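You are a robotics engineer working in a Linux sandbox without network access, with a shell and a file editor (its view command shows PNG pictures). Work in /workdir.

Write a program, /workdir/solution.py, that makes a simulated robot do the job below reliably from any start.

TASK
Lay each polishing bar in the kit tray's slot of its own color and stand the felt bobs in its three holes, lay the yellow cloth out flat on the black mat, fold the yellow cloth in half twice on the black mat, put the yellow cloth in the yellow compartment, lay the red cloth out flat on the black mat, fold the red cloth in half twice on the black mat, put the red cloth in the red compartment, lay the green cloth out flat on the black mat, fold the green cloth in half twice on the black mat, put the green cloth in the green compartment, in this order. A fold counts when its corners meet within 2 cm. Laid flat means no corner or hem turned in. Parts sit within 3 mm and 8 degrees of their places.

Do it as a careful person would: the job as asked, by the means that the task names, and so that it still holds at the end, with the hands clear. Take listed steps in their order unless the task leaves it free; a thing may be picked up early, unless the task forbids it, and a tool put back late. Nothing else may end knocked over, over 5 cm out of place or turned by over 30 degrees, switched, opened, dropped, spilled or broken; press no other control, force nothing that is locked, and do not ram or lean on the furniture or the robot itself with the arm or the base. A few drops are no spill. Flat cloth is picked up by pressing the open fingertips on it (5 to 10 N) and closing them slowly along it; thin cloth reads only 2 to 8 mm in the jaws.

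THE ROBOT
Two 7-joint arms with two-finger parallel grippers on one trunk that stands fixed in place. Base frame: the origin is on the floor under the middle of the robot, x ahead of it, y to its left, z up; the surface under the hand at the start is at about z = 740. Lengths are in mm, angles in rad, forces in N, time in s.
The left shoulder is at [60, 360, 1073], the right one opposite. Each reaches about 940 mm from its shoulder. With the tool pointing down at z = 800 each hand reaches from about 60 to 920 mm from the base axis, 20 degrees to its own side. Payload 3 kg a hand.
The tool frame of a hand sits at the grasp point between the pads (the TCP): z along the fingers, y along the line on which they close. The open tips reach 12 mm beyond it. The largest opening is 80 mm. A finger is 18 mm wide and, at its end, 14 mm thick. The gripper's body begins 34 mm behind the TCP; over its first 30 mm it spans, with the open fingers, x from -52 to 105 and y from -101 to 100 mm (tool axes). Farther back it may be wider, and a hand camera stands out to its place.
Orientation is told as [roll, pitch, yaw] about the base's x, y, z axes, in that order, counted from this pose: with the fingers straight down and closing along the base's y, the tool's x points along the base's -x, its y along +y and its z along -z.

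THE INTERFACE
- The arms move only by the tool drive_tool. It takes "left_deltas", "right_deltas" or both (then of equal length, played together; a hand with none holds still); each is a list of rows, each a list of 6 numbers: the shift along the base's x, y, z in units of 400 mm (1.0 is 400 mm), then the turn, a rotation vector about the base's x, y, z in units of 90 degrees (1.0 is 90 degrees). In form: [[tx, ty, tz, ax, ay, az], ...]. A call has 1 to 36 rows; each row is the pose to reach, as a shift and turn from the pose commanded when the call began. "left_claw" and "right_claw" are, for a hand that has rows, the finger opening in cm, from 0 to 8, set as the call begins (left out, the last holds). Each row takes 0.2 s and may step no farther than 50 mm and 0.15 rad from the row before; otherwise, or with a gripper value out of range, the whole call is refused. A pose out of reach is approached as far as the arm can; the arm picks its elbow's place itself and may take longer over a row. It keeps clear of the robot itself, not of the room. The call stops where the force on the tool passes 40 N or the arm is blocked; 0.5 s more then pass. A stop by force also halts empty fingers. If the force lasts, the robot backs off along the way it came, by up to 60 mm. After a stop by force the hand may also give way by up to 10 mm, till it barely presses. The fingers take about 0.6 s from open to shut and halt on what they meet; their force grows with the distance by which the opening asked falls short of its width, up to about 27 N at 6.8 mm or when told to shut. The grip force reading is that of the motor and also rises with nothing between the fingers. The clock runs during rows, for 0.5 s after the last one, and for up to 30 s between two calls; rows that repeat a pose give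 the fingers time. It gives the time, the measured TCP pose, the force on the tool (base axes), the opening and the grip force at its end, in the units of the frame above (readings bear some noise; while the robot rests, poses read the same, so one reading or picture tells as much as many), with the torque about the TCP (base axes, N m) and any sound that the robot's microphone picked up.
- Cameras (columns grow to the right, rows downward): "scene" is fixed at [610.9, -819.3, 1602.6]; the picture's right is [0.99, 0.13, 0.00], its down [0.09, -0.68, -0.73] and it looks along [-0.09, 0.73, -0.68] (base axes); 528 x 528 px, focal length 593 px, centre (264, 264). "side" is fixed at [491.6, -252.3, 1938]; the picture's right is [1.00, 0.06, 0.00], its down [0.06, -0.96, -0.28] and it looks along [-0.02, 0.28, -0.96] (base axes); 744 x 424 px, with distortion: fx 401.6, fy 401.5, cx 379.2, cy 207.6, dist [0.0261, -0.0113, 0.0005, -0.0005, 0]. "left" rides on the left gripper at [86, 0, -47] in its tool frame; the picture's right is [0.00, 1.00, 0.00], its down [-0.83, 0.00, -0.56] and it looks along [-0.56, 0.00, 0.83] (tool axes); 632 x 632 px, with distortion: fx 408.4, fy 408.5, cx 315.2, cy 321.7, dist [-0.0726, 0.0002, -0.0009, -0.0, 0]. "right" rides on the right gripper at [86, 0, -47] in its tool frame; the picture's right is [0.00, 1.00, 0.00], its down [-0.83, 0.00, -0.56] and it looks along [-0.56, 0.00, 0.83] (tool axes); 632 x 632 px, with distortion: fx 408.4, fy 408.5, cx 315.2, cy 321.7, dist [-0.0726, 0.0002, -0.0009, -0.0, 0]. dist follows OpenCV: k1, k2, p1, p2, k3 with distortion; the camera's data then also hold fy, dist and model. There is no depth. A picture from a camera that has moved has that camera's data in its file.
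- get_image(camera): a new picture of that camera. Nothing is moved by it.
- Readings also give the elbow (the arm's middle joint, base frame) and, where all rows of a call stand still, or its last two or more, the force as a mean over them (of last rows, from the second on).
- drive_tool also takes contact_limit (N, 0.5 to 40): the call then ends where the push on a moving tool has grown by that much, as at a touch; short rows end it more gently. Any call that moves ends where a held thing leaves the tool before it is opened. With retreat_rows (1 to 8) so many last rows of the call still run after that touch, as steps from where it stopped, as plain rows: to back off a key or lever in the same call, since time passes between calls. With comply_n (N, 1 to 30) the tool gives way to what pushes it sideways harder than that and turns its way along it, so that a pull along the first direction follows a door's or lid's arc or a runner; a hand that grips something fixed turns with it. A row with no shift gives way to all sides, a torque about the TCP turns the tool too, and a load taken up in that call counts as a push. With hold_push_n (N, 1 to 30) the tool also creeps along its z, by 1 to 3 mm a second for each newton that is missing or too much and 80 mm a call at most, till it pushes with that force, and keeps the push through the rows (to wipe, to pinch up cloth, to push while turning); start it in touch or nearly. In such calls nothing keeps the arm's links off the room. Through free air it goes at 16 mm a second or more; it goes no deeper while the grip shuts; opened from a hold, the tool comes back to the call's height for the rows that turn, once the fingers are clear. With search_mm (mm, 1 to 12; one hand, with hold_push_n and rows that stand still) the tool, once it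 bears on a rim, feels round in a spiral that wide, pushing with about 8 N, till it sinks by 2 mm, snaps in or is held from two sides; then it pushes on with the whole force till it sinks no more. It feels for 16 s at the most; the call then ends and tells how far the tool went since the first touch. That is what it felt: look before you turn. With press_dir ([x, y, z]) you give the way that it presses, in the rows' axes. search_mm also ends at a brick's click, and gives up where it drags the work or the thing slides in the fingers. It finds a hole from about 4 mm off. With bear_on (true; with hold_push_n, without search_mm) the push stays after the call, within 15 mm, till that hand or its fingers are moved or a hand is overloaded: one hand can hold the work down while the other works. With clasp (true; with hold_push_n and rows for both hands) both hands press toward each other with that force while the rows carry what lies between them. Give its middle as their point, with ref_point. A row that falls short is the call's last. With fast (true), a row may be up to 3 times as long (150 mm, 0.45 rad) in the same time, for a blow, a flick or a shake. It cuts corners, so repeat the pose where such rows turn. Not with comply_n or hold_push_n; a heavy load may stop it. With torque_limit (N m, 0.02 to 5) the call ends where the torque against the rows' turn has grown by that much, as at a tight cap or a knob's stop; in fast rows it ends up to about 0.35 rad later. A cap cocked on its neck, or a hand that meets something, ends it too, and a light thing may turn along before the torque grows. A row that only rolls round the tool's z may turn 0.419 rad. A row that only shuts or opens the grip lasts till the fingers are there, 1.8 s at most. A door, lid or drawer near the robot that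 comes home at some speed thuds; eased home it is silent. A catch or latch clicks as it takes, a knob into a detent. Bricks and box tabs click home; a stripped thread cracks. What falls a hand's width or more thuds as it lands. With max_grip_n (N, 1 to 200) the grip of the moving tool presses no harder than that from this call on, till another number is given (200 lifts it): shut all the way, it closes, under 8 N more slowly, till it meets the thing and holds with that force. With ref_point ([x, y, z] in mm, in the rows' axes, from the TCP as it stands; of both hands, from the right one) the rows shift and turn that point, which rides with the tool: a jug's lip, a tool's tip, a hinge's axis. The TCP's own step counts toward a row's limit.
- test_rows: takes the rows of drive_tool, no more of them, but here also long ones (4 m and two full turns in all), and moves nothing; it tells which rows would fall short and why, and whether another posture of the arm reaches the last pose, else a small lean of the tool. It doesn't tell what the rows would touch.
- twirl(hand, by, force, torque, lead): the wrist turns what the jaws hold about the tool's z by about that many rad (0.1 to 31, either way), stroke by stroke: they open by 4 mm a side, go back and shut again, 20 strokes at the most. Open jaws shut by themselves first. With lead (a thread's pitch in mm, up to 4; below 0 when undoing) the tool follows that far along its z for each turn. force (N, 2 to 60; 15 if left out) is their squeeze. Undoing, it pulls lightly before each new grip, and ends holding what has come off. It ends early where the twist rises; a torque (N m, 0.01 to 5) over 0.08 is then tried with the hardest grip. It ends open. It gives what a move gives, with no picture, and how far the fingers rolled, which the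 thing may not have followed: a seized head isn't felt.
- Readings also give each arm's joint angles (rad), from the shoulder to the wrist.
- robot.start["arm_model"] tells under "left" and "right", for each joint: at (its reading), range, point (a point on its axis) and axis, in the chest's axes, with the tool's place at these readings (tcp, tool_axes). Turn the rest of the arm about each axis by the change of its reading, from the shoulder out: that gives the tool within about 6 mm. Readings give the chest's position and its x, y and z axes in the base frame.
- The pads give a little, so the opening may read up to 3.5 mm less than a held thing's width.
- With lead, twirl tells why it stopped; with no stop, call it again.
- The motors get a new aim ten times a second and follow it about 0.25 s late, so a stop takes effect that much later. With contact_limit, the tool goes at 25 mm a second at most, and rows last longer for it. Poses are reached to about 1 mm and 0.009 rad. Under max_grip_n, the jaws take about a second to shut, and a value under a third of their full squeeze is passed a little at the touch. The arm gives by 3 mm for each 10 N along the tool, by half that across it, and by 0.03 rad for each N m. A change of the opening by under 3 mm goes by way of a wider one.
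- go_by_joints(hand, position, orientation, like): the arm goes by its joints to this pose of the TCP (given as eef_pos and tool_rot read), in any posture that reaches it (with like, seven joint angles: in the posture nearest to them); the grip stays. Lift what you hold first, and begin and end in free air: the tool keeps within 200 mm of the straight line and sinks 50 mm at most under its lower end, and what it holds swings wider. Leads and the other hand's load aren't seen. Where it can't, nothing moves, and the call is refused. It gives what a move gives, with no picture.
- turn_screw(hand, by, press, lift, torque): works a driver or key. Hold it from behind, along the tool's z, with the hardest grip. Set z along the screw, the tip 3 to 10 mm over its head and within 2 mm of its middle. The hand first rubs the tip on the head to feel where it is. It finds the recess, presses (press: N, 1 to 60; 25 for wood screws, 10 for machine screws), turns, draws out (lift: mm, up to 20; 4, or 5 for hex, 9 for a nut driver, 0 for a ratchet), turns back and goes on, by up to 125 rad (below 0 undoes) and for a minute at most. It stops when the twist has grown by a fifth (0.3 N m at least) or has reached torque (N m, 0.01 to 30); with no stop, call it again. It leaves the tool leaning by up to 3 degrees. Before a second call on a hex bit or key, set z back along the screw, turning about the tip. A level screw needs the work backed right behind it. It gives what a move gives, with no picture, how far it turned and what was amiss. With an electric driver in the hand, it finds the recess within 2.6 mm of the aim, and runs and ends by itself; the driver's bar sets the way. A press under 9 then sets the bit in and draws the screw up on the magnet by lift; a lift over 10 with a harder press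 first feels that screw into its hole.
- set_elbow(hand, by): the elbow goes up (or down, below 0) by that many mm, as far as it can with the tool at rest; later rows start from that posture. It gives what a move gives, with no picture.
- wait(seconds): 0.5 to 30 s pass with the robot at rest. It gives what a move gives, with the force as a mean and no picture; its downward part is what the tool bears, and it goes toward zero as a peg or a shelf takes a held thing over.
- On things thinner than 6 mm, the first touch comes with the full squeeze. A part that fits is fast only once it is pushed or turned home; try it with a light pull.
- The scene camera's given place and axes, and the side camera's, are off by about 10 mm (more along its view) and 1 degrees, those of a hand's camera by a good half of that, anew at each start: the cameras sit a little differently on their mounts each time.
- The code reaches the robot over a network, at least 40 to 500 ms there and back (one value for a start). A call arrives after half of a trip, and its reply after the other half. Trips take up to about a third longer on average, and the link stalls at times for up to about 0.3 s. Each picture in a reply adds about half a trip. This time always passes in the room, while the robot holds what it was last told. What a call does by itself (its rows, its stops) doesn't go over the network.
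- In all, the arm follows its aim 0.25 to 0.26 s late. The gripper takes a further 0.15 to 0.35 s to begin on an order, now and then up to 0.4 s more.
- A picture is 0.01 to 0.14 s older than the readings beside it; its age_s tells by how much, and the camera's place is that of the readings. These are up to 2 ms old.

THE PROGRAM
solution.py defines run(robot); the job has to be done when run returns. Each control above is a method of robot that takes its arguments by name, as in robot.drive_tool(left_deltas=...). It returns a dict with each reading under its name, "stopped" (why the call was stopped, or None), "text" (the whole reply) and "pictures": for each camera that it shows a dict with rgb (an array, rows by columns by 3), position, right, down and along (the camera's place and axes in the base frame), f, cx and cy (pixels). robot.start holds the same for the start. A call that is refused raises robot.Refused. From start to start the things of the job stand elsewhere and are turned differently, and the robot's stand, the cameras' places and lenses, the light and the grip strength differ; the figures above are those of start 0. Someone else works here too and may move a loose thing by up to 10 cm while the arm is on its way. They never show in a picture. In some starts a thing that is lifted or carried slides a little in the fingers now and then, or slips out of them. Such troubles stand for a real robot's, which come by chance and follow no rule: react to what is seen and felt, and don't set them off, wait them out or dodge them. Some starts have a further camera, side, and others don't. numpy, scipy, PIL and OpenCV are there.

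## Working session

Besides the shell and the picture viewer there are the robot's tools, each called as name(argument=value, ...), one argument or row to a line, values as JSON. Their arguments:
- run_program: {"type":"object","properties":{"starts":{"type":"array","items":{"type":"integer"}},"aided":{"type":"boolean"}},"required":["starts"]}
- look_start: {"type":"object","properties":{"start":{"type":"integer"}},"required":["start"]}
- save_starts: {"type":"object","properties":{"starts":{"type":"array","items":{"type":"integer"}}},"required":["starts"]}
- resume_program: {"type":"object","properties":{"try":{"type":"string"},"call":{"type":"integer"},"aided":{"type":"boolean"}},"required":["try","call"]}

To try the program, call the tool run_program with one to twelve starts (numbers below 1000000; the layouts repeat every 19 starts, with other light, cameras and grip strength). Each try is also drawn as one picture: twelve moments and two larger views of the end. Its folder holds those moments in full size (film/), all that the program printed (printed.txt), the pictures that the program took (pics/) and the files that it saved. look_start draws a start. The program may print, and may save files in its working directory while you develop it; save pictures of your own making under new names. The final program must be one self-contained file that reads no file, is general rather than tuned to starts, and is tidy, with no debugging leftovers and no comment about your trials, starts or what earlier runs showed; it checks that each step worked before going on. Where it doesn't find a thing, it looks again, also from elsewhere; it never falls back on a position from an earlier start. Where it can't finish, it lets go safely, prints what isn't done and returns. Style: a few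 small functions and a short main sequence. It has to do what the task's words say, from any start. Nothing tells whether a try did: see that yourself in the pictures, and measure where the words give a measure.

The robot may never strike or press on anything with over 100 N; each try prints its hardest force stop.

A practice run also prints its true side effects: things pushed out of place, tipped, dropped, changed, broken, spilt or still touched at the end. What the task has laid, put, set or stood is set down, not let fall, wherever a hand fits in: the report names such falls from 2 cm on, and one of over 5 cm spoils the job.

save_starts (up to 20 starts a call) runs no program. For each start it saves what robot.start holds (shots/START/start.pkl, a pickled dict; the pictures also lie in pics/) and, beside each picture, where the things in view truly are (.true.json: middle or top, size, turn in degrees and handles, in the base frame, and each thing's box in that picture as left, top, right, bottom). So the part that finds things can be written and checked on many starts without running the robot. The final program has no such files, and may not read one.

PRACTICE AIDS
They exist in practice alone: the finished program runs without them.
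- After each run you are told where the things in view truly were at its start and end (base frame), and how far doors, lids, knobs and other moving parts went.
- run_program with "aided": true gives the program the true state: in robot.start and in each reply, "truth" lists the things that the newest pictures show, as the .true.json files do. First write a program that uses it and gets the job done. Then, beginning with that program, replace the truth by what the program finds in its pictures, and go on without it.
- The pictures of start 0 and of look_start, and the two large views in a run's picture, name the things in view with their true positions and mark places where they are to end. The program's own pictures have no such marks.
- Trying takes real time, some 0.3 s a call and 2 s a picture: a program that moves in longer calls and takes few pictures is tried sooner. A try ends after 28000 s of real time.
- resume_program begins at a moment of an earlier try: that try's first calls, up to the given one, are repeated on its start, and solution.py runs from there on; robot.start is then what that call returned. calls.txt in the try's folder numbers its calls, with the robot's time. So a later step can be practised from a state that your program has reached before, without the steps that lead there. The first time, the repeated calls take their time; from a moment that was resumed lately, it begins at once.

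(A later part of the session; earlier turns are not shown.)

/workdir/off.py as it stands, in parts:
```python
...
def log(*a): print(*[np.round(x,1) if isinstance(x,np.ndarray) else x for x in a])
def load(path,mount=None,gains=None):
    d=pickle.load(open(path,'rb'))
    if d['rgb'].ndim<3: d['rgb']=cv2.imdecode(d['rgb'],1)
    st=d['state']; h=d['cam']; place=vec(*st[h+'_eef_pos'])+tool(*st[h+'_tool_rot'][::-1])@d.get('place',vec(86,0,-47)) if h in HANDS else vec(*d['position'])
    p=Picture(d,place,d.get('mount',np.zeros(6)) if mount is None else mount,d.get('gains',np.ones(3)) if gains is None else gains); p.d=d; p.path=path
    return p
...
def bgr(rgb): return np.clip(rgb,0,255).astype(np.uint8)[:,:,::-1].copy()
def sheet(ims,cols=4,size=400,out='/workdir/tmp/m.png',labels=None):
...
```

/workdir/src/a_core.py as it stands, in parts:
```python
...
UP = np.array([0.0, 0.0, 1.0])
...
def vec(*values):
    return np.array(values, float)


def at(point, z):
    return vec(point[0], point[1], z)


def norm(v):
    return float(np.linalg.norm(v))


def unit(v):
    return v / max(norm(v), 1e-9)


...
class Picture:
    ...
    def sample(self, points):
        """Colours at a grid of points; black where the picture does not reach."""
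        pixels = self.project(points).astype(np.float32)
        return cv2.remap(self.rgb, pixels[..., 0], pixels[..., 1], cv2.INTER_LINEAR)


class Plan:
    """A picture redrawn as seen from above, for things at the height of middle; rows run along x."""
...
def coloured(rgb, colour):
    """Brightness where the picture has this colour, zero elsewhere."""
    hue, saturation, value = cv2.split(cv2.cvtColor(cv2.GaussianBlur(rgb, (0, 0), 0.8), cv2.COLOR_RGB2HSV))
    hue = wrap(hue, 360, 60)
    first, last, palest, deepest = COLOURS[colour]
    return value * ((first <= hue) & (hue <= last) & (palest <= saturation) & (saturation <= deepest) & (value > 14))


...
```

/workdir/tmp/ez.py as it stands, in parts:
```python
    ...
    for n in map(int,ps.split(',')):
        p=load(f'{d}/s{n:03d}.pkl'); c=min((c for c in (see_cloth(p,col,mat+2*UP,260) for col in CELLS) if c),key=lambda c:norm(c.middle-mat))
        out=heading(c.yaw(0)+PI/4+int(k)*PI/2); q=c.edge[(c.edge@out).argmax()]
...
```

```bash
cd /workdir && grep -h "  pic" runs/02[2-7]_start*/log.txt | awk '{print $3,$4}' | sort | uniq -c | sort -rn | grep -i -E "peek|clamp|packet|away" ; grep -h -B1 "^PINCH" runs/029_start*/log.txt | grep -v '^--' | paste - - | python3 -c "
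import sys,re,collections,numpy as np
D=collections.defaultdict(list)
for l in sys.stdin:
    w=l.split()[1].split('/')[0]
    for h,a,b in eval(l[l.index('[(',l.index('PINCH')):]): D[w,h].append(b)
for k,v in D.items(): print(k,len(v),np.percentile(v,[5,25,50,75,95]).round(1))
"
```

```text
     59 right put_away/find_tray/survey
     56 right fold_again/peek/two
     53 right put_away/peek/two
     49 right put_away/peek
     49 right put_away/clamp_crease/peek
     37 right put_away
     21 right fold_again/view_packet/view_mat
     21 right fold_again/peek
     19 right fold_again/view_packet/check_corners
     19 right fold_again/peek/peek
     15 right put_away/check_compartment/check_corners
     15 right put_away/check_compartment
     13 right parts/stand_bob/seat_part/peek/peek
     13 right nd_bob/seat_part/lower_into/lower_into/peek/peek
     12 left parts/lay_bar/seat_part/peek/peek
     12 left ay_bar/seat_part/lower_into/lower_into/peek/peek
      8 right put_away/view_mat
      4 right parts/stand_bob/set_upright/peek
      2 left parts/peek/peek
('pick_cloth', 'l') 70 [1.9 2.1 2.4 2.9 4.6]
('open_up', 'l') 89 [0.2 2.1 2.2 2.3 2.9]
('lay_anew', 'l') 92 [1.8 2.  2.2 2.3 2.6]
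('lay_anew', 'r') 92 [1.6 2.1 2.2 2.4 2.7]
('fold_once', 'l') 66 [1.9 2.1 2.2 2.4 2.5]
('fold_once', 'r') 66 [1.9 2.1 2.2 2.4 2.6]
('fold_again', 'l') 70 [0.1 1.8 2.3 2.7 3.4]
('fold_again', 'r') 66 [0.5 1.9 2.  2.2 2.4]
('pick_cloth', 'r') 14 [1.9 2.  2.2 3.4 5.4]
```

```bash
cd /workdir && cat > tmp/cq.py <<'E'
from off import *
import sys,re
def nm(im): return np.clip(im*(235/np.percentile(im,99)),0,255).astype(np.uint8)
R=[]
for f in sorted(glob.glob(f'runs/{sys.argv[1]}_start*/log.txt')):
    L=open(f).read().split('\n'); d=f[:-8]; s=re.search(r'start(\d+)',f)[1]
    for i,l in enumerate(L):
        if l.startswith('VARIANT'): v=' '.join(l.split()[2:])
        m=re.match(r'  pic (\d+) \w+ put_away/clamp_crease/peek',l)
        if m:
            p=load(f'{d}/s{int(m[1]):03d}.pkl'); w=p.d['state']['right_width']
            R.append((w,f'{f[6:8]}/{s}:{m[1]} {v} w{w}',nm(bgr(p.rgb[170:632,85:547]))[::-1,::-1].copy()))
R.sort(key=lambda r:r[0]); R=R[:20]
sheet([r[2] for r in R],5,300,labels=[r[1] for r in R])
E
./py tmp/cq.py 026
```

```text
(no output)
```

View /workdir/tmp/m.png

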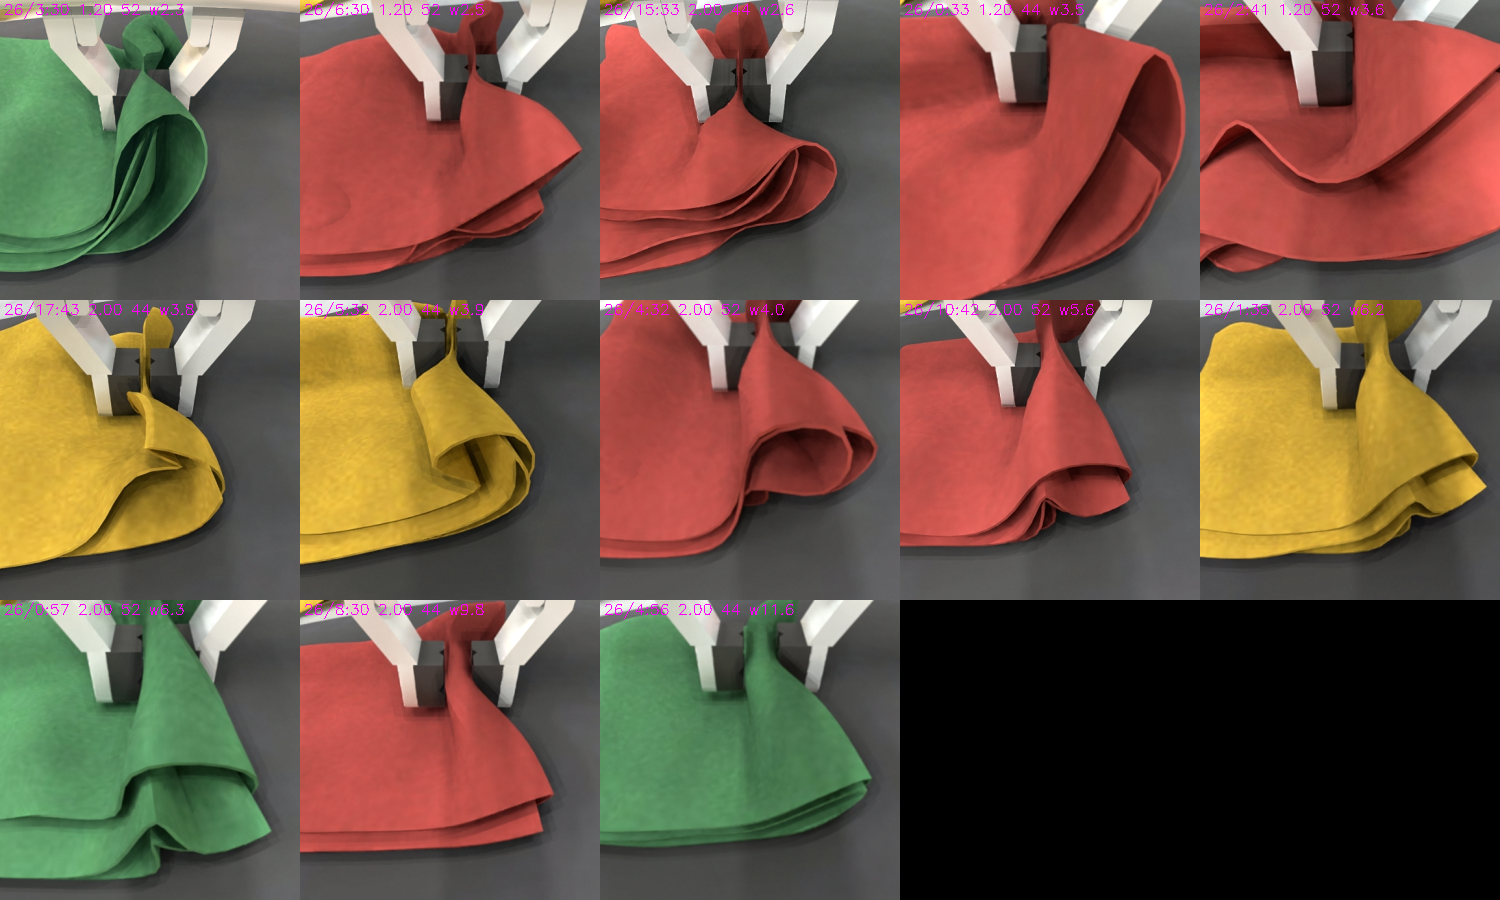

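```bash
cd /workdir && ls exp old; grep -n -h -E "VARIANT|variant" exp/e1[0-6].py | cut -c1-260; for f in old/v*/e_fold.py; do echo $f; grep -A1 -E "^def (clamp|put_away|stow|take_packet)" $f | cut -c1-170; done; grep -n -h -E "^def " exp/e[6-9].py exp/e1[0-3].py | cut -c1-90 | sort -u -t: -k2 | head -40
```

```text
exp:
e1.py
e10.py
e11.py
e12.py
e13.py
e14.py
e15.py
e16.py
e17.py
e18.py
e19.py
e2.py
e3.py
e4.py
e5.py
e6.py
e7.py
e8.py
e9.py

old:
d_hang.py
d_spread_013.py
d_spread_014.py
d_spread_016.py
d_spread_018.py
v19
v20
v22
v23
v24
v25
v26
v27
82:        park(rig,'right'); tab,force=((10,4),(4,4),(10,6))[w%3]; log('VARIANT',tab,force); F=1
18:            log('VARIANT',c,FOLD_WAY,HEM_LEAN,HEM_SHIFT)
38:            log('VARIANT',c,EDGE,OPENING,GIVE); ok=False
42:                log('VARIANT',c,BARE,FOOTING,BACK,GIVE)
32:                log('VARIANT',c,BACK)
40:                log('VARIANT',c,TAUT,DRAG,CLAMP)
29:                log('VARIANT',c,SKIM,CLAMP)
old/v20/e_fold.py
def clamp_crease(rig, mat, cloth, opening=50, force=10):
    """Close the right hand over the packet's far crease, the finger on top standing still; tells if all layers are held."""
--
def put_away(rig, mat, colour, cloth):
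    """Lift the packet by its crease and lay it into its compartment."""
old/v22/e_fold.py
def clamp_crease(rig, mat, cloth, force=10):
    """Close the right hand over the packet's far crease, the finger on top standing still; tells if all layers are held."""
--
def put_away(rig, mat, colour, cloth):
    """Lift the packet by its crease and lay it into its compartment."""
old/v23/e_fold.py
def clamp_crease(rig, mat, cloth, force=10):
    """Close the right hand over the packet's far crease, the finger on top standing still; tells if all layers are held."""
--
def put_away(rig, mat, colour, cloth):
    """Lift the packet by its crease and lay it into its compartment."""
old/v24/e_fold.py
def clamp_crease(rig, mat, cloth):
    """Close the right hand over the packet's far crease, its finger on top standing still and the other on the mat."""
--
def put_away(rig, mat, colour, cloth):
    """Lift the packet by its crease and lay it into its compartment."""
old/v25/e_fold.py
def clamp_crease(rig, mat, cloth):
    """Close the right hand over the packet's far crease, its finger on top standing still and the other on the mat."""
--
def put_away(rig, mat, colour, cloth):
    """Lift the packet by its crease and lay it into its compartment."""
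old/v26/e_fold.py
def clamp_crease(rig, mat, cloth):
    """Close the right hand over the packet's far crease: one finger stands still on top, the other skims the mat."""
--
def put_away(rig, mat, colour, cloth):
    """Lift the packet by its crease and lay it into its compartment, its hems trailing over the near wall."""
old/v27/e_fold.py
def clamp_crease(rig, mat, cloth, opening):
    """Close the right hand over the packet's far crease: one finger stands still on top, the other skims the mat.
--
def put_away(rig, mat, colour, cloth):
    tray = find_tray(rig, "right", mat)
2:def _b2(self):
4:def _dt2(s,**kw):
6:def close(rig,hands,opening,style,force=6):
90:def dragback(rig,mat,cloth,fw,far):
42:def drop(rig,mat):
71:def ends(cloth,fw):
1:def flatness(cloth):
5:def fold1(rig,mat,cloth,delta):
102:def fold1(rig,mat,cloth,lead,delta):
15:def fold2(rig,mat,cloth,colour,bare,inside):
14:def fold2(rig,mat,cloth,colour,lean,p,high):
108:def fold2(rig,mat,cloth,lean):
96:def frame(cloth,about):
37:def inspect(rig,corner,pitch=-.1):
25:def lay2(rig,end,yaw,forward,span,depth,axes=None,lean=0):
7:def lay_anew(*a): NB[0]=0; return _l(*a)
15:def lower_into(rig,kind,place,axes):
46:def mirrored(rig,holder,apex,length):
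52:def open_up(rig,mat,colour,cloth):
21:def parts(rig,mat,w):
4:def peek(rig,tag,x=None):
13:def pinch(rig,holds,surface,opening=PINCH,force=6,tag='',lift=35):
73:def relay(rig,mat,cloth,fw,kind):
140:def run(robot):
43:def stow(rig,mat,cloth,colour,kind,goal):
114:def stow(rig,mat,cloth,kind,goal):
40:def top_view(rig,mat,colour,hand='right'):
2:def touch(rig,holds,surface,opening):
34:def unpinch(rig,hands,surface,opening,drag):
```

```bash
cd /workdir && python3 - <<'E'
import glob,re,sys
out=[]
for f in sorted(glob.glob('runs/029_start*/log.txt')):
    L=open(f).read().split('\n'); o=''; v=''; first=False
    for l in L:
        if l.startswith('VARIANT'): v=l.split()[4][0]+l.split()[1][0]; first=True; o=''
        if first and 'clamp_crease' in l and ' T[' in l:
            p=eval(re.search(r' r(\[[^\]]*\])',l)[1]); F=eval(re.search(r' F(\[[^\]]*\])',l)[1]); T=eval(re.search(r' T(\[[^\]]*\])',l)[1])
            o+=' %.1f/%d/%d%s'%(p[2]-750,F[0],T[0],'!' if 'stopped' in l else '')
        if first and l.startswith('CLAMP'): out.append((float(l.split()[1]),v,f[14:-8],o)); first=False
for r in sorted(out): print(*r)
E
```

```text
2.6 6y 54  6.6/0/-19 6.7/2/-6 6.8/2/-7 6.9/1/-9 6.7/3/4 6.9/3/1 7.1/3/-1 7.2/2/3
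2.6 8y 61  6.7/-3/-8 6.5/0/-20 6.7/1/-12 6.7/1/-11 6.8/6/-1 7.4/1/1! 7.1/4/4 7.1/3/10
2.7 6r 51  6.7/0/-5 6.7/2/-11 6.5/1/-10 6.7/3/-8 7.0/2/-3 7.5/1/-6! 7.3/2/6 7.0/2/4
3.0 8g 66  6.7/0/-16 6.5/3/-19 6.5/1/-9 6.7/4/-7 6.7/4/-1 7.0/4/1 7.1/5/8 7.2/5/3
3.1 6r 62  6.8/-2/-12 6.9/0/-13 6.8/1/-1 6.7/2/-4 6.8/2/-5 7.1/3/0 7.1/3/0 7.0/3/5
3.1 8g 56  6.7/0/-25 6.5/1/-14 6.6/3/-10 6.8/3/-11 6.9/5/-2 6.8/3/-1 7.0/4/1 7.0/3/0
3.1 8r 50  6.6/-2/-26 6.8/3/-13 6.8/2/-12 6.8/3/1 7.7/1/0! 7.1/3/1 7.2/4/5 7.1/5/4
3.3 6r 59  6.6/-2/-9 6.7/0/-13 6.8/2/-9 6.9/3/-5 6.7/3/-6 6.8/3/-3 7.0/2/-1 7.1/3/0
3.3 6y 55  6.5/0/-21 6.7/2/-12 6.8/2/-7 6.9/3/-7 6.8/2/-4 6.8/2/0 7.4/2/6 7.3/2/6
3.3 6y 61  6.6/-3/-10 6.5/1/-7 6.5/0/-7 6.4/0/-7 6.7/2/-7 6.9/3/-2 7.4/4/7 7.5/3/3
3.3 8r 68  6.7/-4/9 6.5/2/-10 6.9/3/-6 6.8/2/0 6.9/3/-2 6.8/0/-13 7.0/6/4 7.0/5/1
3.3 8y 61  6.6/-2/-7 6.5/0/-13 6.5/2/-16 6.6/4/-4 6.5/3/-2 7.0/3/4 6.9/2/-1 7.0/5/1
3.4 8y 55  6.5/-3/-3 6.8/2/-16 6.5/3/-8 6.8/4/-12 6.7/3/0 6.6/4/1 7.5/0/2! 7.0/3/4
3.5 6y 59  6.9/1/-11 7.0/2/-12 7.2/1/-6 7.3/2/-5 7.3/2/2 7.2/1/1 7.6/2/-2 7.5/4/5
3.7 6r 53  7.0/-1/-25 7.0/2/-8 7.0/2/-6 7.1/2/-4 7.2/2/-7 7.2/3/-1 7.5/2/-2 7.6/2/2
4.8 6y 61  6.6/-3/-2 6.7/0/-12 6.6/2/-9 6.8/3/-3 6.9/3/-6 6.9/2/-1 7.3/0/0! 7.3/2/0
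4.9 8g 62  6.5/0/-16 6.7/1/-14 6.6/-1/4 6.6/2/-9 6.6/3/5 6.6/3/-1 6.8/2/2 6.9/5/12
5.3 8g 54  6.5/-1/-16 6.6/1/-17 6.7/1/-14 6.6/1/23 6.6/1/-4 6.8/2/-4 6.9/5/6 6.8/4/15
5.9 8r 54  6.7/-2/-29 6.6/2/-15 6.7/1/-17 6.6/2/-4 6.6/1/-11 6.7/2/-7 7.3/0/-2! 7.1/1/3
6.2 8y 52  6.9/-2/-2 6.8/1/-8 6.8/2/-13 6.5/3/-8 6.5/3/-6 6.8/1/4 6.9/3/10 7.0/4/15
6.3 6y 55  6.5/-2/-1 6.8/0/-3 6.6/3/-5 6.6/2/-8 6.7/1/-6 7.0/-1/0 7.3/1/2! 7.3/3/7
6.3 8y 56  6.5/-3/4 6.4/3/-13 6.5/4/-5 6.5/2/-7 6.6/3/-2 6.8/3/0 6.9/2/-1 7.1/0/7
6.5 6r 56  6.8/0/-14 6.8/2/-11 6.8/2/-5 6.6/0/-1 6.9/1/-6 7.0/2/-4 7.3/3/3 7.5/2/6
6.5 8g 62  6.7/-1/-12 6.8/2/-13 6.6/2/-11 6.9/3/-14 6.9/2/8 7.0/3/-4 6.9/3/9 7.0/6/13
6.6 6g 68  6.5/-2/5 6.6/1/-8 6.8/2/-9 6.6/2/-9 6.6/1/-4 6.9/3/-1 7.4/1/2! 7.3/2/2
6.9 6y 68  6.6/-2/-11 6.4/1/-7 6.7/2/-12 6.7/2/-5 6.7/2/-6 6.9/2/-5 7.0/-2/15 7.0/1/4
7.0 6r 68  6.5/-4/-7 6.6/3/-6 6.6/3/-11 6.5/2/-6 6.8/0/-1 6.8/2/-3 7.0/2/1 7.2/1/11
7.0 8r 55  6.5/-4/-1 6.6/2/-11 6.6/4/-15 6.7/3/0 6.9/3/0 6.8/2/1 7.0/2/5 7.0/5/11
7.1 8g 52  6.5/-3/-13 6.8/1/-27 6.8/2/-12 6.7/1/-3 6.4/2/-7 6.8/-2/3 7.0/-1/0! 7.1/1/2
7.2 8y 53  6.6/-3/-13 6.6/1/-17 6.7/2/-10 6.6/3/-9 6.9/0/3 6.8/2/-2 7.0/0/16 7.2/6/15
7.2 8y 59  6.6/-4/4 6.6/2/-15 6.6/2/-12 6.5/2/-7 6.8/2/-8 6.8/2/10 6.9/5/3 7.2/7/13
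7.6 6r 52  6.8/-1/-14 6.7/3/-11 6.6/2/-12 6.9/3/-3 6.5/1/-8 7.0/2/-7 7.1/1/-3 7.1/3/6
7.6 8g 55  6.5/0/-15 6.6/3/-17 6.8/0/8 6.7/1/-2 6.6/2/-8 7.0/0/-6 7.2/4/8 7.5/4/3
7.6 8y 50  6.4/-3/-3 6.5/2/-9 6.5/4/-12 6.6/3/-15 6.7/3/-7 6.8/-1/6 6.9/2/0 6.9/7/20
7.7 6g 51  6.6/-3/-2 6.6/2/-11 6.6/1/-6 6.6/1/-14 6.7/3/-3 6.9/2/-4 7.1/4/2 7.4/5/17
7.7 8r 66  6.4/-2/-18 6.7/3/-15 6.7/0/-14 6.6/0/-10 6.6/1/-2 6.9/2/-6 6.7/2/6 6.9/4/17
7.8 8r 51  6.6/-1/-4 6.7/1/-15 6.6/2/-15 6.7/4/-10 6.7/0/1 7.0/2/-3 7.1/4/5 7.2/7/17
7.8 8y 51  6.5/-4/-11 6.7/2/-11 6.8/2/-7 6.7/3/-10 6.7/1/8 6.9/3/-5 6.9/4/3 7.1/2/12
8.2 8y 62  6.7/-2/-6 6.7/1/-10 6.5/2/-7 6.7/2/-11 6.9/4/-7 6.9/2/2 6.8/4/0 7.1/6/16
8.4 6y 56  6.4/-1/-9 6.8/1/-8 6.7/-1/-6 6.8/2/-7 6.6/2/-5 6.9/2/-3 7.1/2/1 7.4/4/15
8.4 8g 59  6.8/-2/-8 6.6/1/-12 6.6/4/-14 6.5/4/-7 6.6/2/-2 6.9/2/-1 6.9/4/5 7.1/6/17
8.5 8y 66  6.6/-4/-9 6.8/0/-18 6.6/1/-19 6.9/1/-7 6.8/2/-5 6.8/2/-4 6.9/2/7 7.0/5/12
```

```bash
cd /workdir && cat > tmp/ct.py <<'E'
from off import *
import sys,re
R=[]
for f in sorted(glob.glob(f'runs/{sys.argv[1]}_start*/log.txt')):
    L=open(f).read().split('\n'); d=f[:-8]; s=re.search(r'start(\d+)',f)[1]
    for i,l in enumerate(L):
        if l.startswith('CLOTH'): mid=vec(*eval(l.split()[2]))
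        m=re.match(r'  pic (\d+) \w+ fold_again/view_packet/check_corners',l)
        if m:
            c=[float(x.split()[1]) for x in L[i:i+24] if x.startswith('CLAMP')]
            if not c: continue
            t=[vec(*eval(re.search(r' r(\[[^\]]*\])',x)[1])) for x in L[i:i+24] if 'clamp_crease/touch/press' in x][-1]
            p=load(f'{d}/s{int(m[1]):03d}.pkl'); pl=Plan(p,mid+2*UP,76,.4); g0=pl.rgb.max(axis=2); med=np.median(g0[100:280,100:280])
            im=cv2.cvtColor(np.clip((g0/med-.45)*330,0,255).astype(np.uint8),cv2.COLOR_GRAY2BGR)
            for k in (-26,26):
                q=(t+vec(k,0,0)-pl.corner)/pl.cell; cv2.line(im,(int(q[1])-22,int(q[0])),(int(q[1])+22,int(q[0])),(0,0,255),2)
            R.append((c[0],f'{s}:{m[1]} w{c[0]}',im[::-1,::-1].copy()))
R.sort(key=lambda r:r[0]); R=R[:40]
sheet([r[2] for r in R],8,200,labels=[r[1] for r in R])
E
./py tmp/ct.py 029
```

```text
(no output)
```

View /workdir/tmp/m.png

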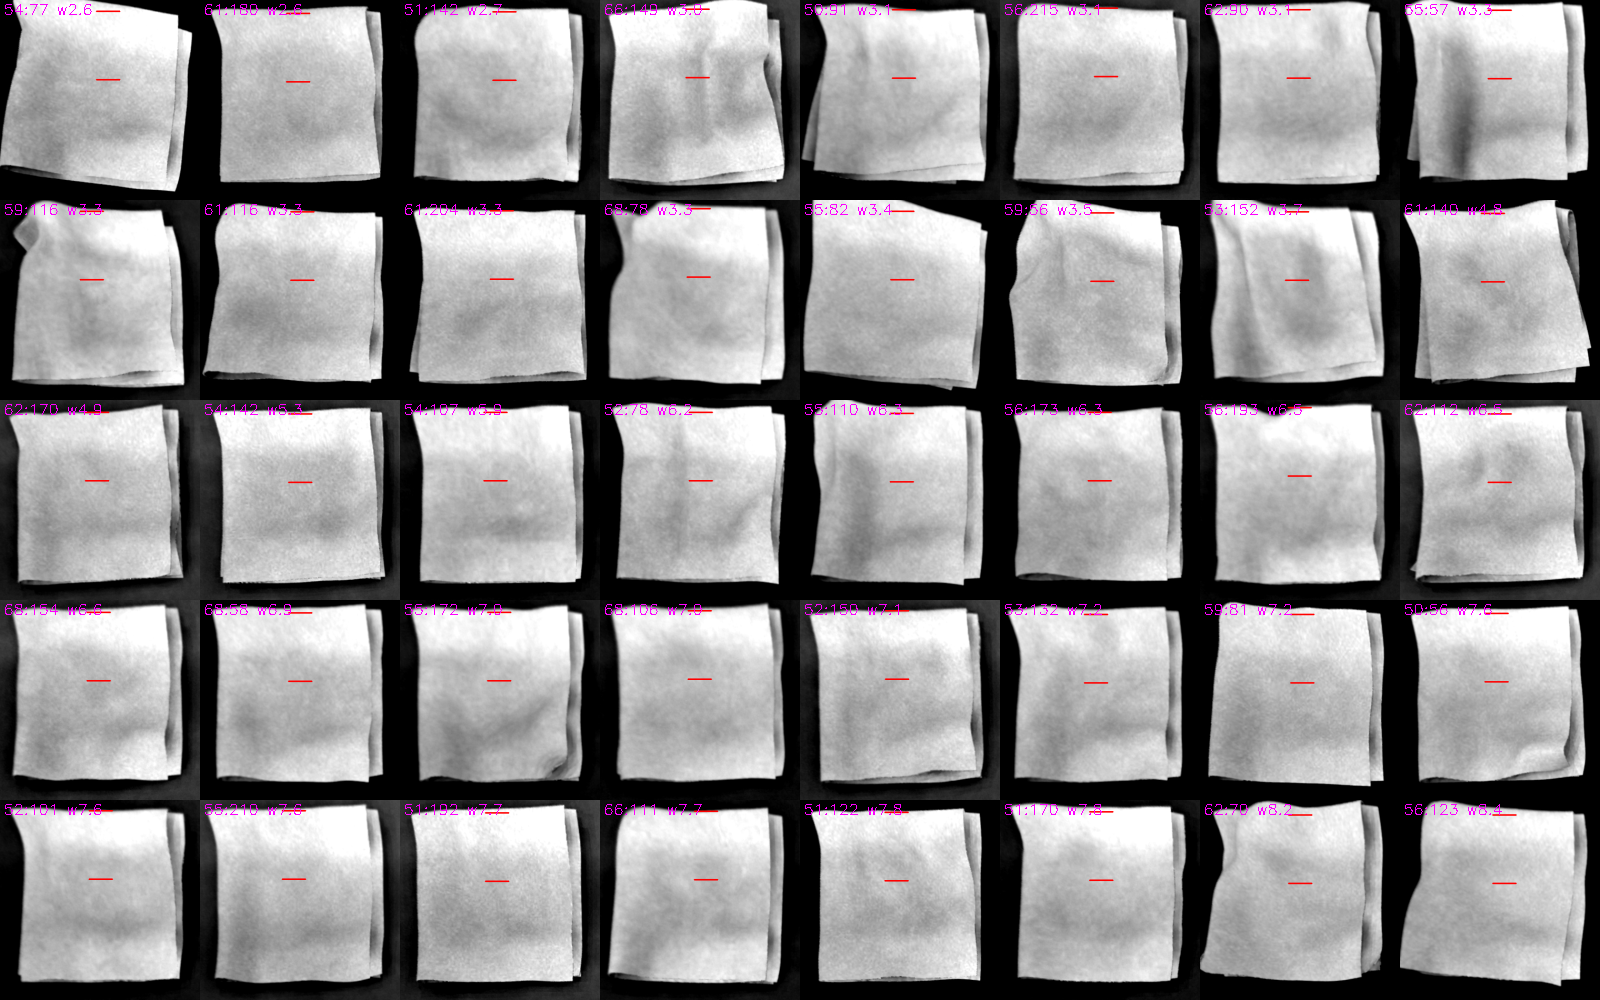

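```bash
cd /workdir && cat > tmp/f2.py <<'E'
import glob,re,sys,numpy as np
R=[]
P=lambda h,l:np.array(eval(re.search(r' %s(\[[^\]]*\])'%h,l)[1]))
W=lambda h,l:float(re.search(r' %s\[[^\]]*\] F\S+ w([\d.]+)'%h,l)[1])
for f in sorted(glob.glob(f'runs/{sys.argv[1]}_start*/log.txt')):
    T=open(f).read(); s=re.search(r'start(\d+)',f)[1]
    for blk in T.split('\nVARIANT ')[1:]:
        L=blk.split('\n'); ii=[i for i,l in enumerate(L) if l.startswith('BARED')]
        if not ii: continue
        M=L[ii[-1]:]; pin=[eval(l[l.index('[('):]) for l in M if l.startswith('PINCH')]
        if not pin: continue
        st=''.join(re.search(r'\((\w)',l)[1] for l in M if 'fold_again/pinch' in l and 'stopped' in l)
        pr=[l for l in M if 'fold_again/pinch/touch/press' in l][0]
        tl=[l for l in M if 'fold_again/lay/pull_taut' in l]; hl=[l for l in M if 'fold_again/lay/hang' in l]
        o=' '.join('%s%.1f/%.1f'%x for p in pin for x in p)+' z%.1f %s'%(P('l',pr)[2]-750,st and '!'+st)
        if tl: o+=' sp%.0f>%.0f%s w%.1f'%(np.linalg.norm(P('l',hl[0])-P('r',hl[0])),np.linalg.norm(P('l',tl[0])-P('r',hl[0])),'*'*('stopped' in tl[0]),W('l',tl[0]))
        pk=[l.split() for l in M if l.startswith('   PACKET')]; cl=[float(l.split()[1]) for l in M if l.startswith('CLAMP')]; g=[float(l.split()[1]) for l in M if l.startswith('GAP')]
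        res='THICK' if cl and cl[0]>4.85 else 'thin' if cl else 'bad' if pk else 'miss'
        if pk: o+=' P%dx%db%d'%(float(pk[0][2]),float(pk[0][3]),max(map(float,pk[0][4:])))
        if g: o+=' G%d'%g[0]
        R.append((','.join(L[0].split()[1:]) if len(sys.argv)>2 else '',res,L[0][0],s,'B%d'%float(M[0].split()[3]),o))
for r in sorted(R): print(*r)
E
python3 tmp/f2.py 029
```

```text
 THICK g 51 B16 l3.2/3.0 r2.3/2.1 z7.3  sp120>126* w3.0 P128x127b1 G7
 THICK g 52 B13 l3.4/3.3 r2.0/2.0 z7.7  sp120>124* w3.3 P129x127b1 G13
 THICK g 54 B18 l2.7/2.7 r2.1/2.1 z7.6  sp118>123* w2.7 P128x128b0 G4
 THICK g 55 B15 l3.1/2.9 r2.1/2.1 z7.4  sp120>126* w3.2 P130x128b2 G10
 THICK g 59 B16 l3.0/3.0 r2.0/2.0 z7.2  sp120>125* w2.9 P129x128b0 G14
 THICK g 62 B13 l2.4/2.4 r2.3/2.3 z7.3  sp122>128 w2.4 P128x126b0 G9
 THICK g 62 B15 l2.9/2.9 r2.2/2.2 z7.6  sp120>126* w3.0 P130x128b0 G9
 THICK g 68 B13 l2.7/2.5 r2.2/2.1 z7.2  sp123>128* w2.5 P128x128b1 G13
 THICK r 51 B17 l0.0/0.0 r2.1/2.1 l2.1/2.1 z7.3  sp121>126* w2.1 P129x128b1 G7
 THICK r 52 B16 l2.9/3.1 r2.0/1.9 z7.4  sp118>124* w2.9 P129x127b1 G5
 THICK r 54 B17 l2.5/2.3 r2.0/2.0 z7.5  sp121>124* w2.3 P128x127b1 G6
 THICK r 55 B17 l3.1/3.1 r2.2/2.1 z7.1  sp122>127* w3.1 P128x127b0 G12
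 THICK r 56 B15 l2.3/2.3 r1.9/1.9 z7.4  sp118>123* w2.3 P130x130b3 G8
 THICK r 66 B16 l1.7/1.7 r2.1/2.1 z7.3  sp120>126* w1.9 P129x128b0 G10
 THICK r 68 B13 l2.9/2.9 r2.0/2.0 z7.3  sp120>127 w2.7 P130x129b1 G8
 THICK y 50 B13 l3.4/3.4 r2.4/2.3 z7.3  sp122>129 w3.4 P127x126b0 G14
 THICK y 51 B18 l3.3/3.2 r2.0/2.0 z7.4  sp117>123* w3.1 P125x125b1 G4
 THICK y 52 B15 l0.1/0.1 r2.4/2.2 l2.2/2.2 z7.5  sp117>124* w2.7 P127x127b0 G6
 THICK y 53 B15 l0.0/0.0 r0.0/0.0 l0.1/0.1 r1.5/1.5 l3.2/3.2 z7.5 !llllllllllllllllll sp117>123* w3.2 P127x127b0 G12
 THICK y 55 B15 l2.3/2.1 r2.3/2.3 z7.4  sp117>125 w2.1 P128x125b0 G14
 THICK y 56 B14 l1.8/1.8 r2.6/2.2 z7.8  sp119>126 w1.8 P129x127b0 G13
 THICK y 56 B16 l2.5/2.5 r1.8/1.8 z7.2  sp120>127 w2.5 P126x125b0 G11
 THICK y 59 B17 l1.9/1.9 r1.9/1.9 z7.3  sp121>128 w1.8 P129x127b0 G10
 THICK y 62 B14 l2.9/2.1 r2.0/2.0 z7.4  sp119>124* w2.1 P128x125b0 G15
 THICK y 66 B13 l2.5/2.5 r1.9/1.9 z7.6  sp120>126* w2.5 P127x127b0 G8
 THICK y 68 B13 l3.7/3.6 r2.1/2.1 z7.4  sp118>125 w3.6 P127x126b0 G10
 bad g 52 B16 l1.8/1.8 r2.1/2.1 z7.9  sp111>118 w1.8 P149x131b5
 bad g 55 B14 l2.7/2.7 r2.5/2.3 z7.4  sp122>130 w2.1 P134x128b6
 bad g 55 B18 l0.4/0.0 r2.3/2.3 l2.4/2.4 z7.2  sp120>127 w2.4 P135x131b9
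 bad g 66 B13 l1.7/1.7 r2.3/2.0 z7.2  sp122>125* w1.7 P139x131b13
 bad g 68 B15 l0.2/0.2 r1.9/1.9 l6.2/1.9 z7.7  sp121>128 w1.9 P156x150b22
 bad r 50 B15 l1.6/1.6 r2.5/2.4 z7.1  sp119>126 w1.5 P129x126b1 G22
 bad r 50 B17 l0.3/0.3 r3.6/2.4 l2.1/2.6 z7.0  sp121>128 w2.6 P137x136b11
 bad r 50 B17 l2.1/2.1 r2.2/2.2 z7.5  sp117>123 w2.1 P135x125b0 G24
 bad y 51 B16 l1.8/1.8 r2.1/2.1 z7.5  sp120>127 w1.7 P135x123b0 G33
 bad y 51 B16 l2.7/2.7 r2.0/2.0 z7.5  sp119>124* w2.3 P136x136b0 G36
 bad y 52 B19 l3.3/1.8 r2.0/2.0 z7.6  sp117>125 w1.8 P128x124b0 G27
 bad y 53 B17 l3.0/2.4 r2.3/2.3 z7.5  sp120>127* w2.4 P131x129b8
 bad y 54 B16 l2.0/2.0 r1.8/1.8 z7.7  sp118>124* w2.0 P130x126b1 G18
 bad y 56 B16 l2.9/2.3 r0.2/0.2 r0.2/0.2 r3.8/1.8 z7.5  sp118>125 w2.3 P144x136b15
 bad y 56 B17 l3.0/3.2 r3.1/2.0 z7.5  sp118>125 w3.2 P133x130b9
 bad y 61 B13 l1.6/1.6 r2.0/2.0 z7.6  sp120>125* w1.6 P131x130b7
 bad y 61 B15 l1.5/1.5 r2.0/2.0 z7.5  sp118>126 w1.5 P128x121b6
 bad y 66 B16 l2.7/2.5 r2.1/2.1 z7.5  sp114>121 w2.5 P141x131b3
 miss r 50 B16 l2.3/2.5 r0.0/0.0 r2.3/2.3 z7.2 
 miss r 55 B14 l6.4/2.0 r1.7/1.7 z7.7 
 thin g 56 B13 l2.9/2.5 r2.4/2.1 z7.8 !l sp120>128 w2.2 P132x131b1 G9
 thin g 66 B15 l2.7/2.7 r1.7/1.7 z7.4  sp119>123* w2.6 P131x129b0 G8
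 thin r 50 B14 l0.2/0.1 r2.6/2.5 l2.4/2.4 z7.6 !l sp117>125 w2.4 P135x127b0 G14
 thin r 51 B15 l1.3/1.1 r2.0/2.0 z7.3  sp120>126* w1.8 P128x126b0 G11
 thin r 53 B16 l1.9/1.9 r2.2/2.2 z7.5  sp117>124 w1.9 P131x128b1 G14
 thin r 59 B15 l1.7/1.7 r2.1/1.9 z7.4  sp116>121* w1.7 P133x127b0 G15
 thin r 62 B16 l3.1/3.1 r2.5/2.2 z7.5  sp113>121 w3.1 P130x127b1 G5
 thin r 68 B15 l2.3/2.3 r2.0/2.0 z7.5  sp120>125* w2.3 P132x129b0 G15
 thin y 54 B13 l1.7/1.7 r1.9/1.9 z7.5  sp120>126* w1.7 P131x129b1 G11
 thin y 55 B16 l2.2/2.2 r2.2/2.2 z7.5  sp114>121* w2.2 P130x128b0 G8
 thin y 55 B17 l2.6/2.6 r2.2/2.3 z7.1  sp120>128 w2.6 P134x130b2 G16
 thin y 59 B14 l7.6/7.3 r2.4/2.4 z7.6  sp116>121* w1.9 P127x126b1 G13
 thin y 61 B13 l2.0/2.0 r2.2/2.2 z7.4  sp121>128 w2.0 P129x127b0 G10
 thin y 61 B14 l2.7/2.7 r2.2/2.0 z7.5  sp118>126 w2.6 P131x127b0 G8
 thin y 61 B14 l3.0/3.0 r2.1/2.1 z7.1  sp122>127* w3.0 P126x126b0 G7
 thin y 61 B17 l3.6/3.6 r2.7/2.0 z7.4  sp119>124* w3.6 P134x126b1 G7
```

```bash
cd /workdir && cat > tmp/cb.py <<'E'
from off import *
import off; off.log=lambda *a:0
import sys,re
R=[]
P=lambda h,l:np.array(eval(re.search(r' %s(\[[^\]]*\])'%h,l)[1]))
for f in sorted(glob.glob(f'runs/{sys.argv[1]}_start*/log.txt')):
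    T=open(f).read(); s=re.search(r'start(\d+)',f)[1]; d=f[:-8]; mat=vec(*eval(re.search(r'\nmat (\S+)',T)[1]))
    for blk in T.split('\nVARIANT ')[1:]:
        L=blk.split('\n'); ii=[i for i,l in enumerate(L) if l.startswith('BARED')]; col=L[0].split()[0]
        if not ii: continue
        M=L[ii[-1]:]; pin=[eval(l[l.index('[('):]) for l in M if l.startswith('PINCH')]
        if not pin: continue
        n=int(L[ii[-1]-1].split()[1]); pr=[l for l in M if 'fold_again/pinch/touch/press' in l][0]; l,r=P('l',pr),P('r',pr)
        p=load(f'{d}/s{n:03d}.pkl'); u=unit(at(l-r,0)); v=np.cross(UP,u)
        g=at(l,mat[2]+4)+np.arange(30,-140,-.6)[:,None,None]*u+np.arange(85,-85,-.6)[:,None]*v
        im=bgr(p.sample(g)); cv2.line(im,(90,50),(194,50),(255,0,255),1)
        R.append((pin[0][0][2],f'{s}:{n} w{pin[0][0][2]}',im))
R.sort(key=lambda r:r[0]); R=R[:16]+R[-16:]
sheet([r[2] for r in R],8,200,labels=[r[1] for r in R])
E
./py tmp/cb.py 029
```

```text
(no output)
```

View /workdir/tmp/m.png

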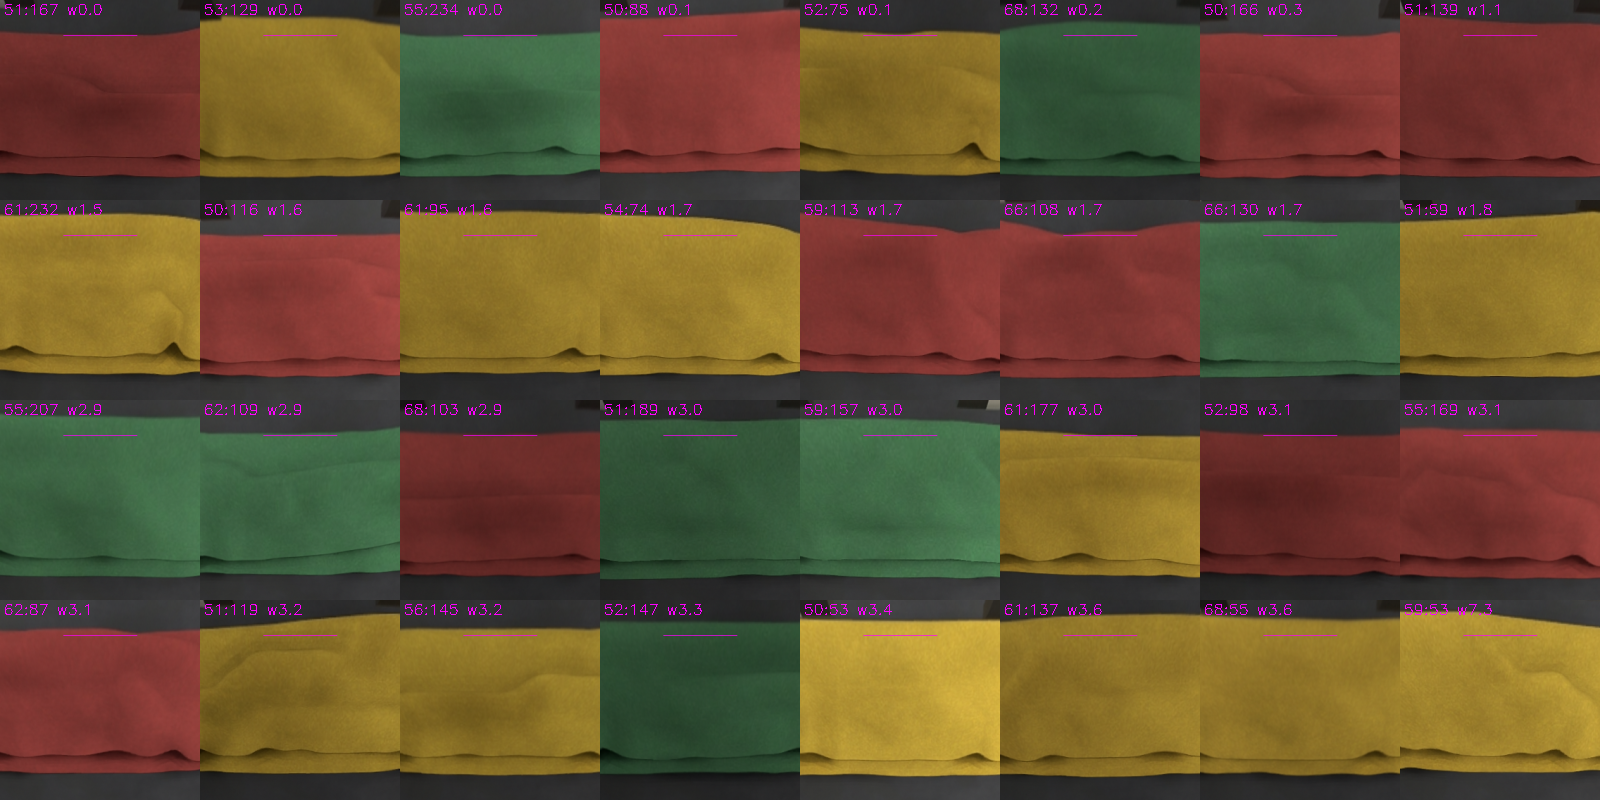

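```bash
cd /workdir && cat > tmp/cb2.py <<'E'
from off import *
import off; off.log=lambda *a:0
import sys,re
R=[]
P=lambda h,l:np.array(eval(re.search(r' %s(\[[^\]]*\])'%h,l)[1]))
for f in sorted(glob.glob(f'runs/{sys.argv[1]}_start*/log.txt')):
    T=open(f).read(); s=re.search(r'start(\d+)',f)[1]; d=f[:-8]; mat=vec(*eval(re.search(r'\nmat (\S+)',T)[1]))
    for blk in T.split('\nVARIANT ')[1:]:
        L=blk.split('\n'); ii=[i for i,l in enumerate(L) if l.startswith('BARED')]; col=L[0].split()[0]
        if not ii: continue
        M=L[ii[-1]:]; pin=[eval(l[l.index('[('):]) for l in M if l.startswith('PINCH')]
        if not pin: continue
        pr=[l for l in M if 'fold_again/pinch/touch/press' in l][0]; l,r=P('l',pr),P('r',pr); u=unit(at(l-r,0)); v=np.cross(UP,u); D=[]
        for i in (ii[0],ii[-1]):
            p=load(f'{d}/s{int(L[i-1].split()[1]):03d}.pkl'); a=np.arange(-30,35,.5)
            m=coloured(p.sample(at(l,mat[2]+4)+a[:,None,None]*u+np.r_[-38:-24,24:38][:,None]*v),col)>0
            D.append(m.mean(axis=1).sum()*.5-30)
        pk=[l.split() for l in M if l.startswith('   PACKET')]; cl=[float(l.split()[1]) for l in M if l.startswith('CLAMP')]
        res='T' if cl and cl[0]>4.85 else 'n' if cl else 'b' if pk else 'm'
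        if res=='n' and ' 2.60 ' in L[0]: res='?'
        R.append((D[1],D[0],pin[0][0][2],res,col[0],len(pin)))
R.sort()
for lo,hi in ((-9,2),(2,4),(4,7),(7,10),(10,13),(13,16),(16,40)):
    A=[r for r in R if lo<=r[0]<hi]; print(lo,hi,'before %.1f'%np.mean([r[1] for r in A]),' '.join('%s%s%.1f'%(r[3],r[4],r[2]) for r in sorted(A,key=lambda r:r[2])))
E
./py tmp/cb2.py '02[789]'
```

```text
-9 2 before 2.8 bg0.0 Tr0.0 br0.3 nr1.6 br1.6 by1.8 ?y2.0 ng2.3 Ty2.6 Ty2.8 ?y2.8 Tr2.9 ny3.0 Ty3.0 Ty3.1 Tr3.1
2 4 before 3.6 Ty0.1 ny1.7 Tr1.7 nr2.1 Tr2.3 ?r2.3 Tr2.3 Tr2.5 Tg2.9
4 7 before 5.4 my0.1 Tr1.9 Ty2.1 nr2.3 Ty2.5 ?r2.6 bg3.1 nr3.1 Tr3.1 by3.2
7 10 before 4.3 Ty0.5 Ty1.9 Tr2.3 Tg2.5 Tr2.7 ?r2.7
10 13 before 6.1 Tr0.0 bg0.2 nr1.1 nr1.7 bg1.7 ny1.9 Ty1.9 ng2.0 nr2.4 by2.4 ?y2.4 ng2.5 Tg2.7 by2.7 Ty2.8 ?y3.1 Ty3.2 Tg3.3 Ty3.4
13 16 before 7.1 Ty0.0 ny1.7 by1.8 ny1.8 Ty1.8 nr1.9 ny2.0 Ty2.1 br2.1 ?r2.1 by2.2 Ty2.3 Tr2.4 mr2.4 Tg2.4 ?y2.4 Ty2.5 mr2.5 ?r2.6 Ty2.6 ng2.7 bg2.7 br2.8 by2.8 Tg3.0 Tg3.0 Ty3.6 Tr3.8
16 40 before 5.6 nr0.1 by1.5 ny1.6 by1.6 by1.6 Tg1.7 by1.8 bg1.8 by1.9 ?y2.0 Ty2.0 Ty2.0 mr2.0 by2.0 mg2.1 br2.1 ny2.2 ?y2.2 bg2.2 by2.3 by2.5 ny2.6 ny2.7 Tg2.9 ny3.6 ny7.3
```

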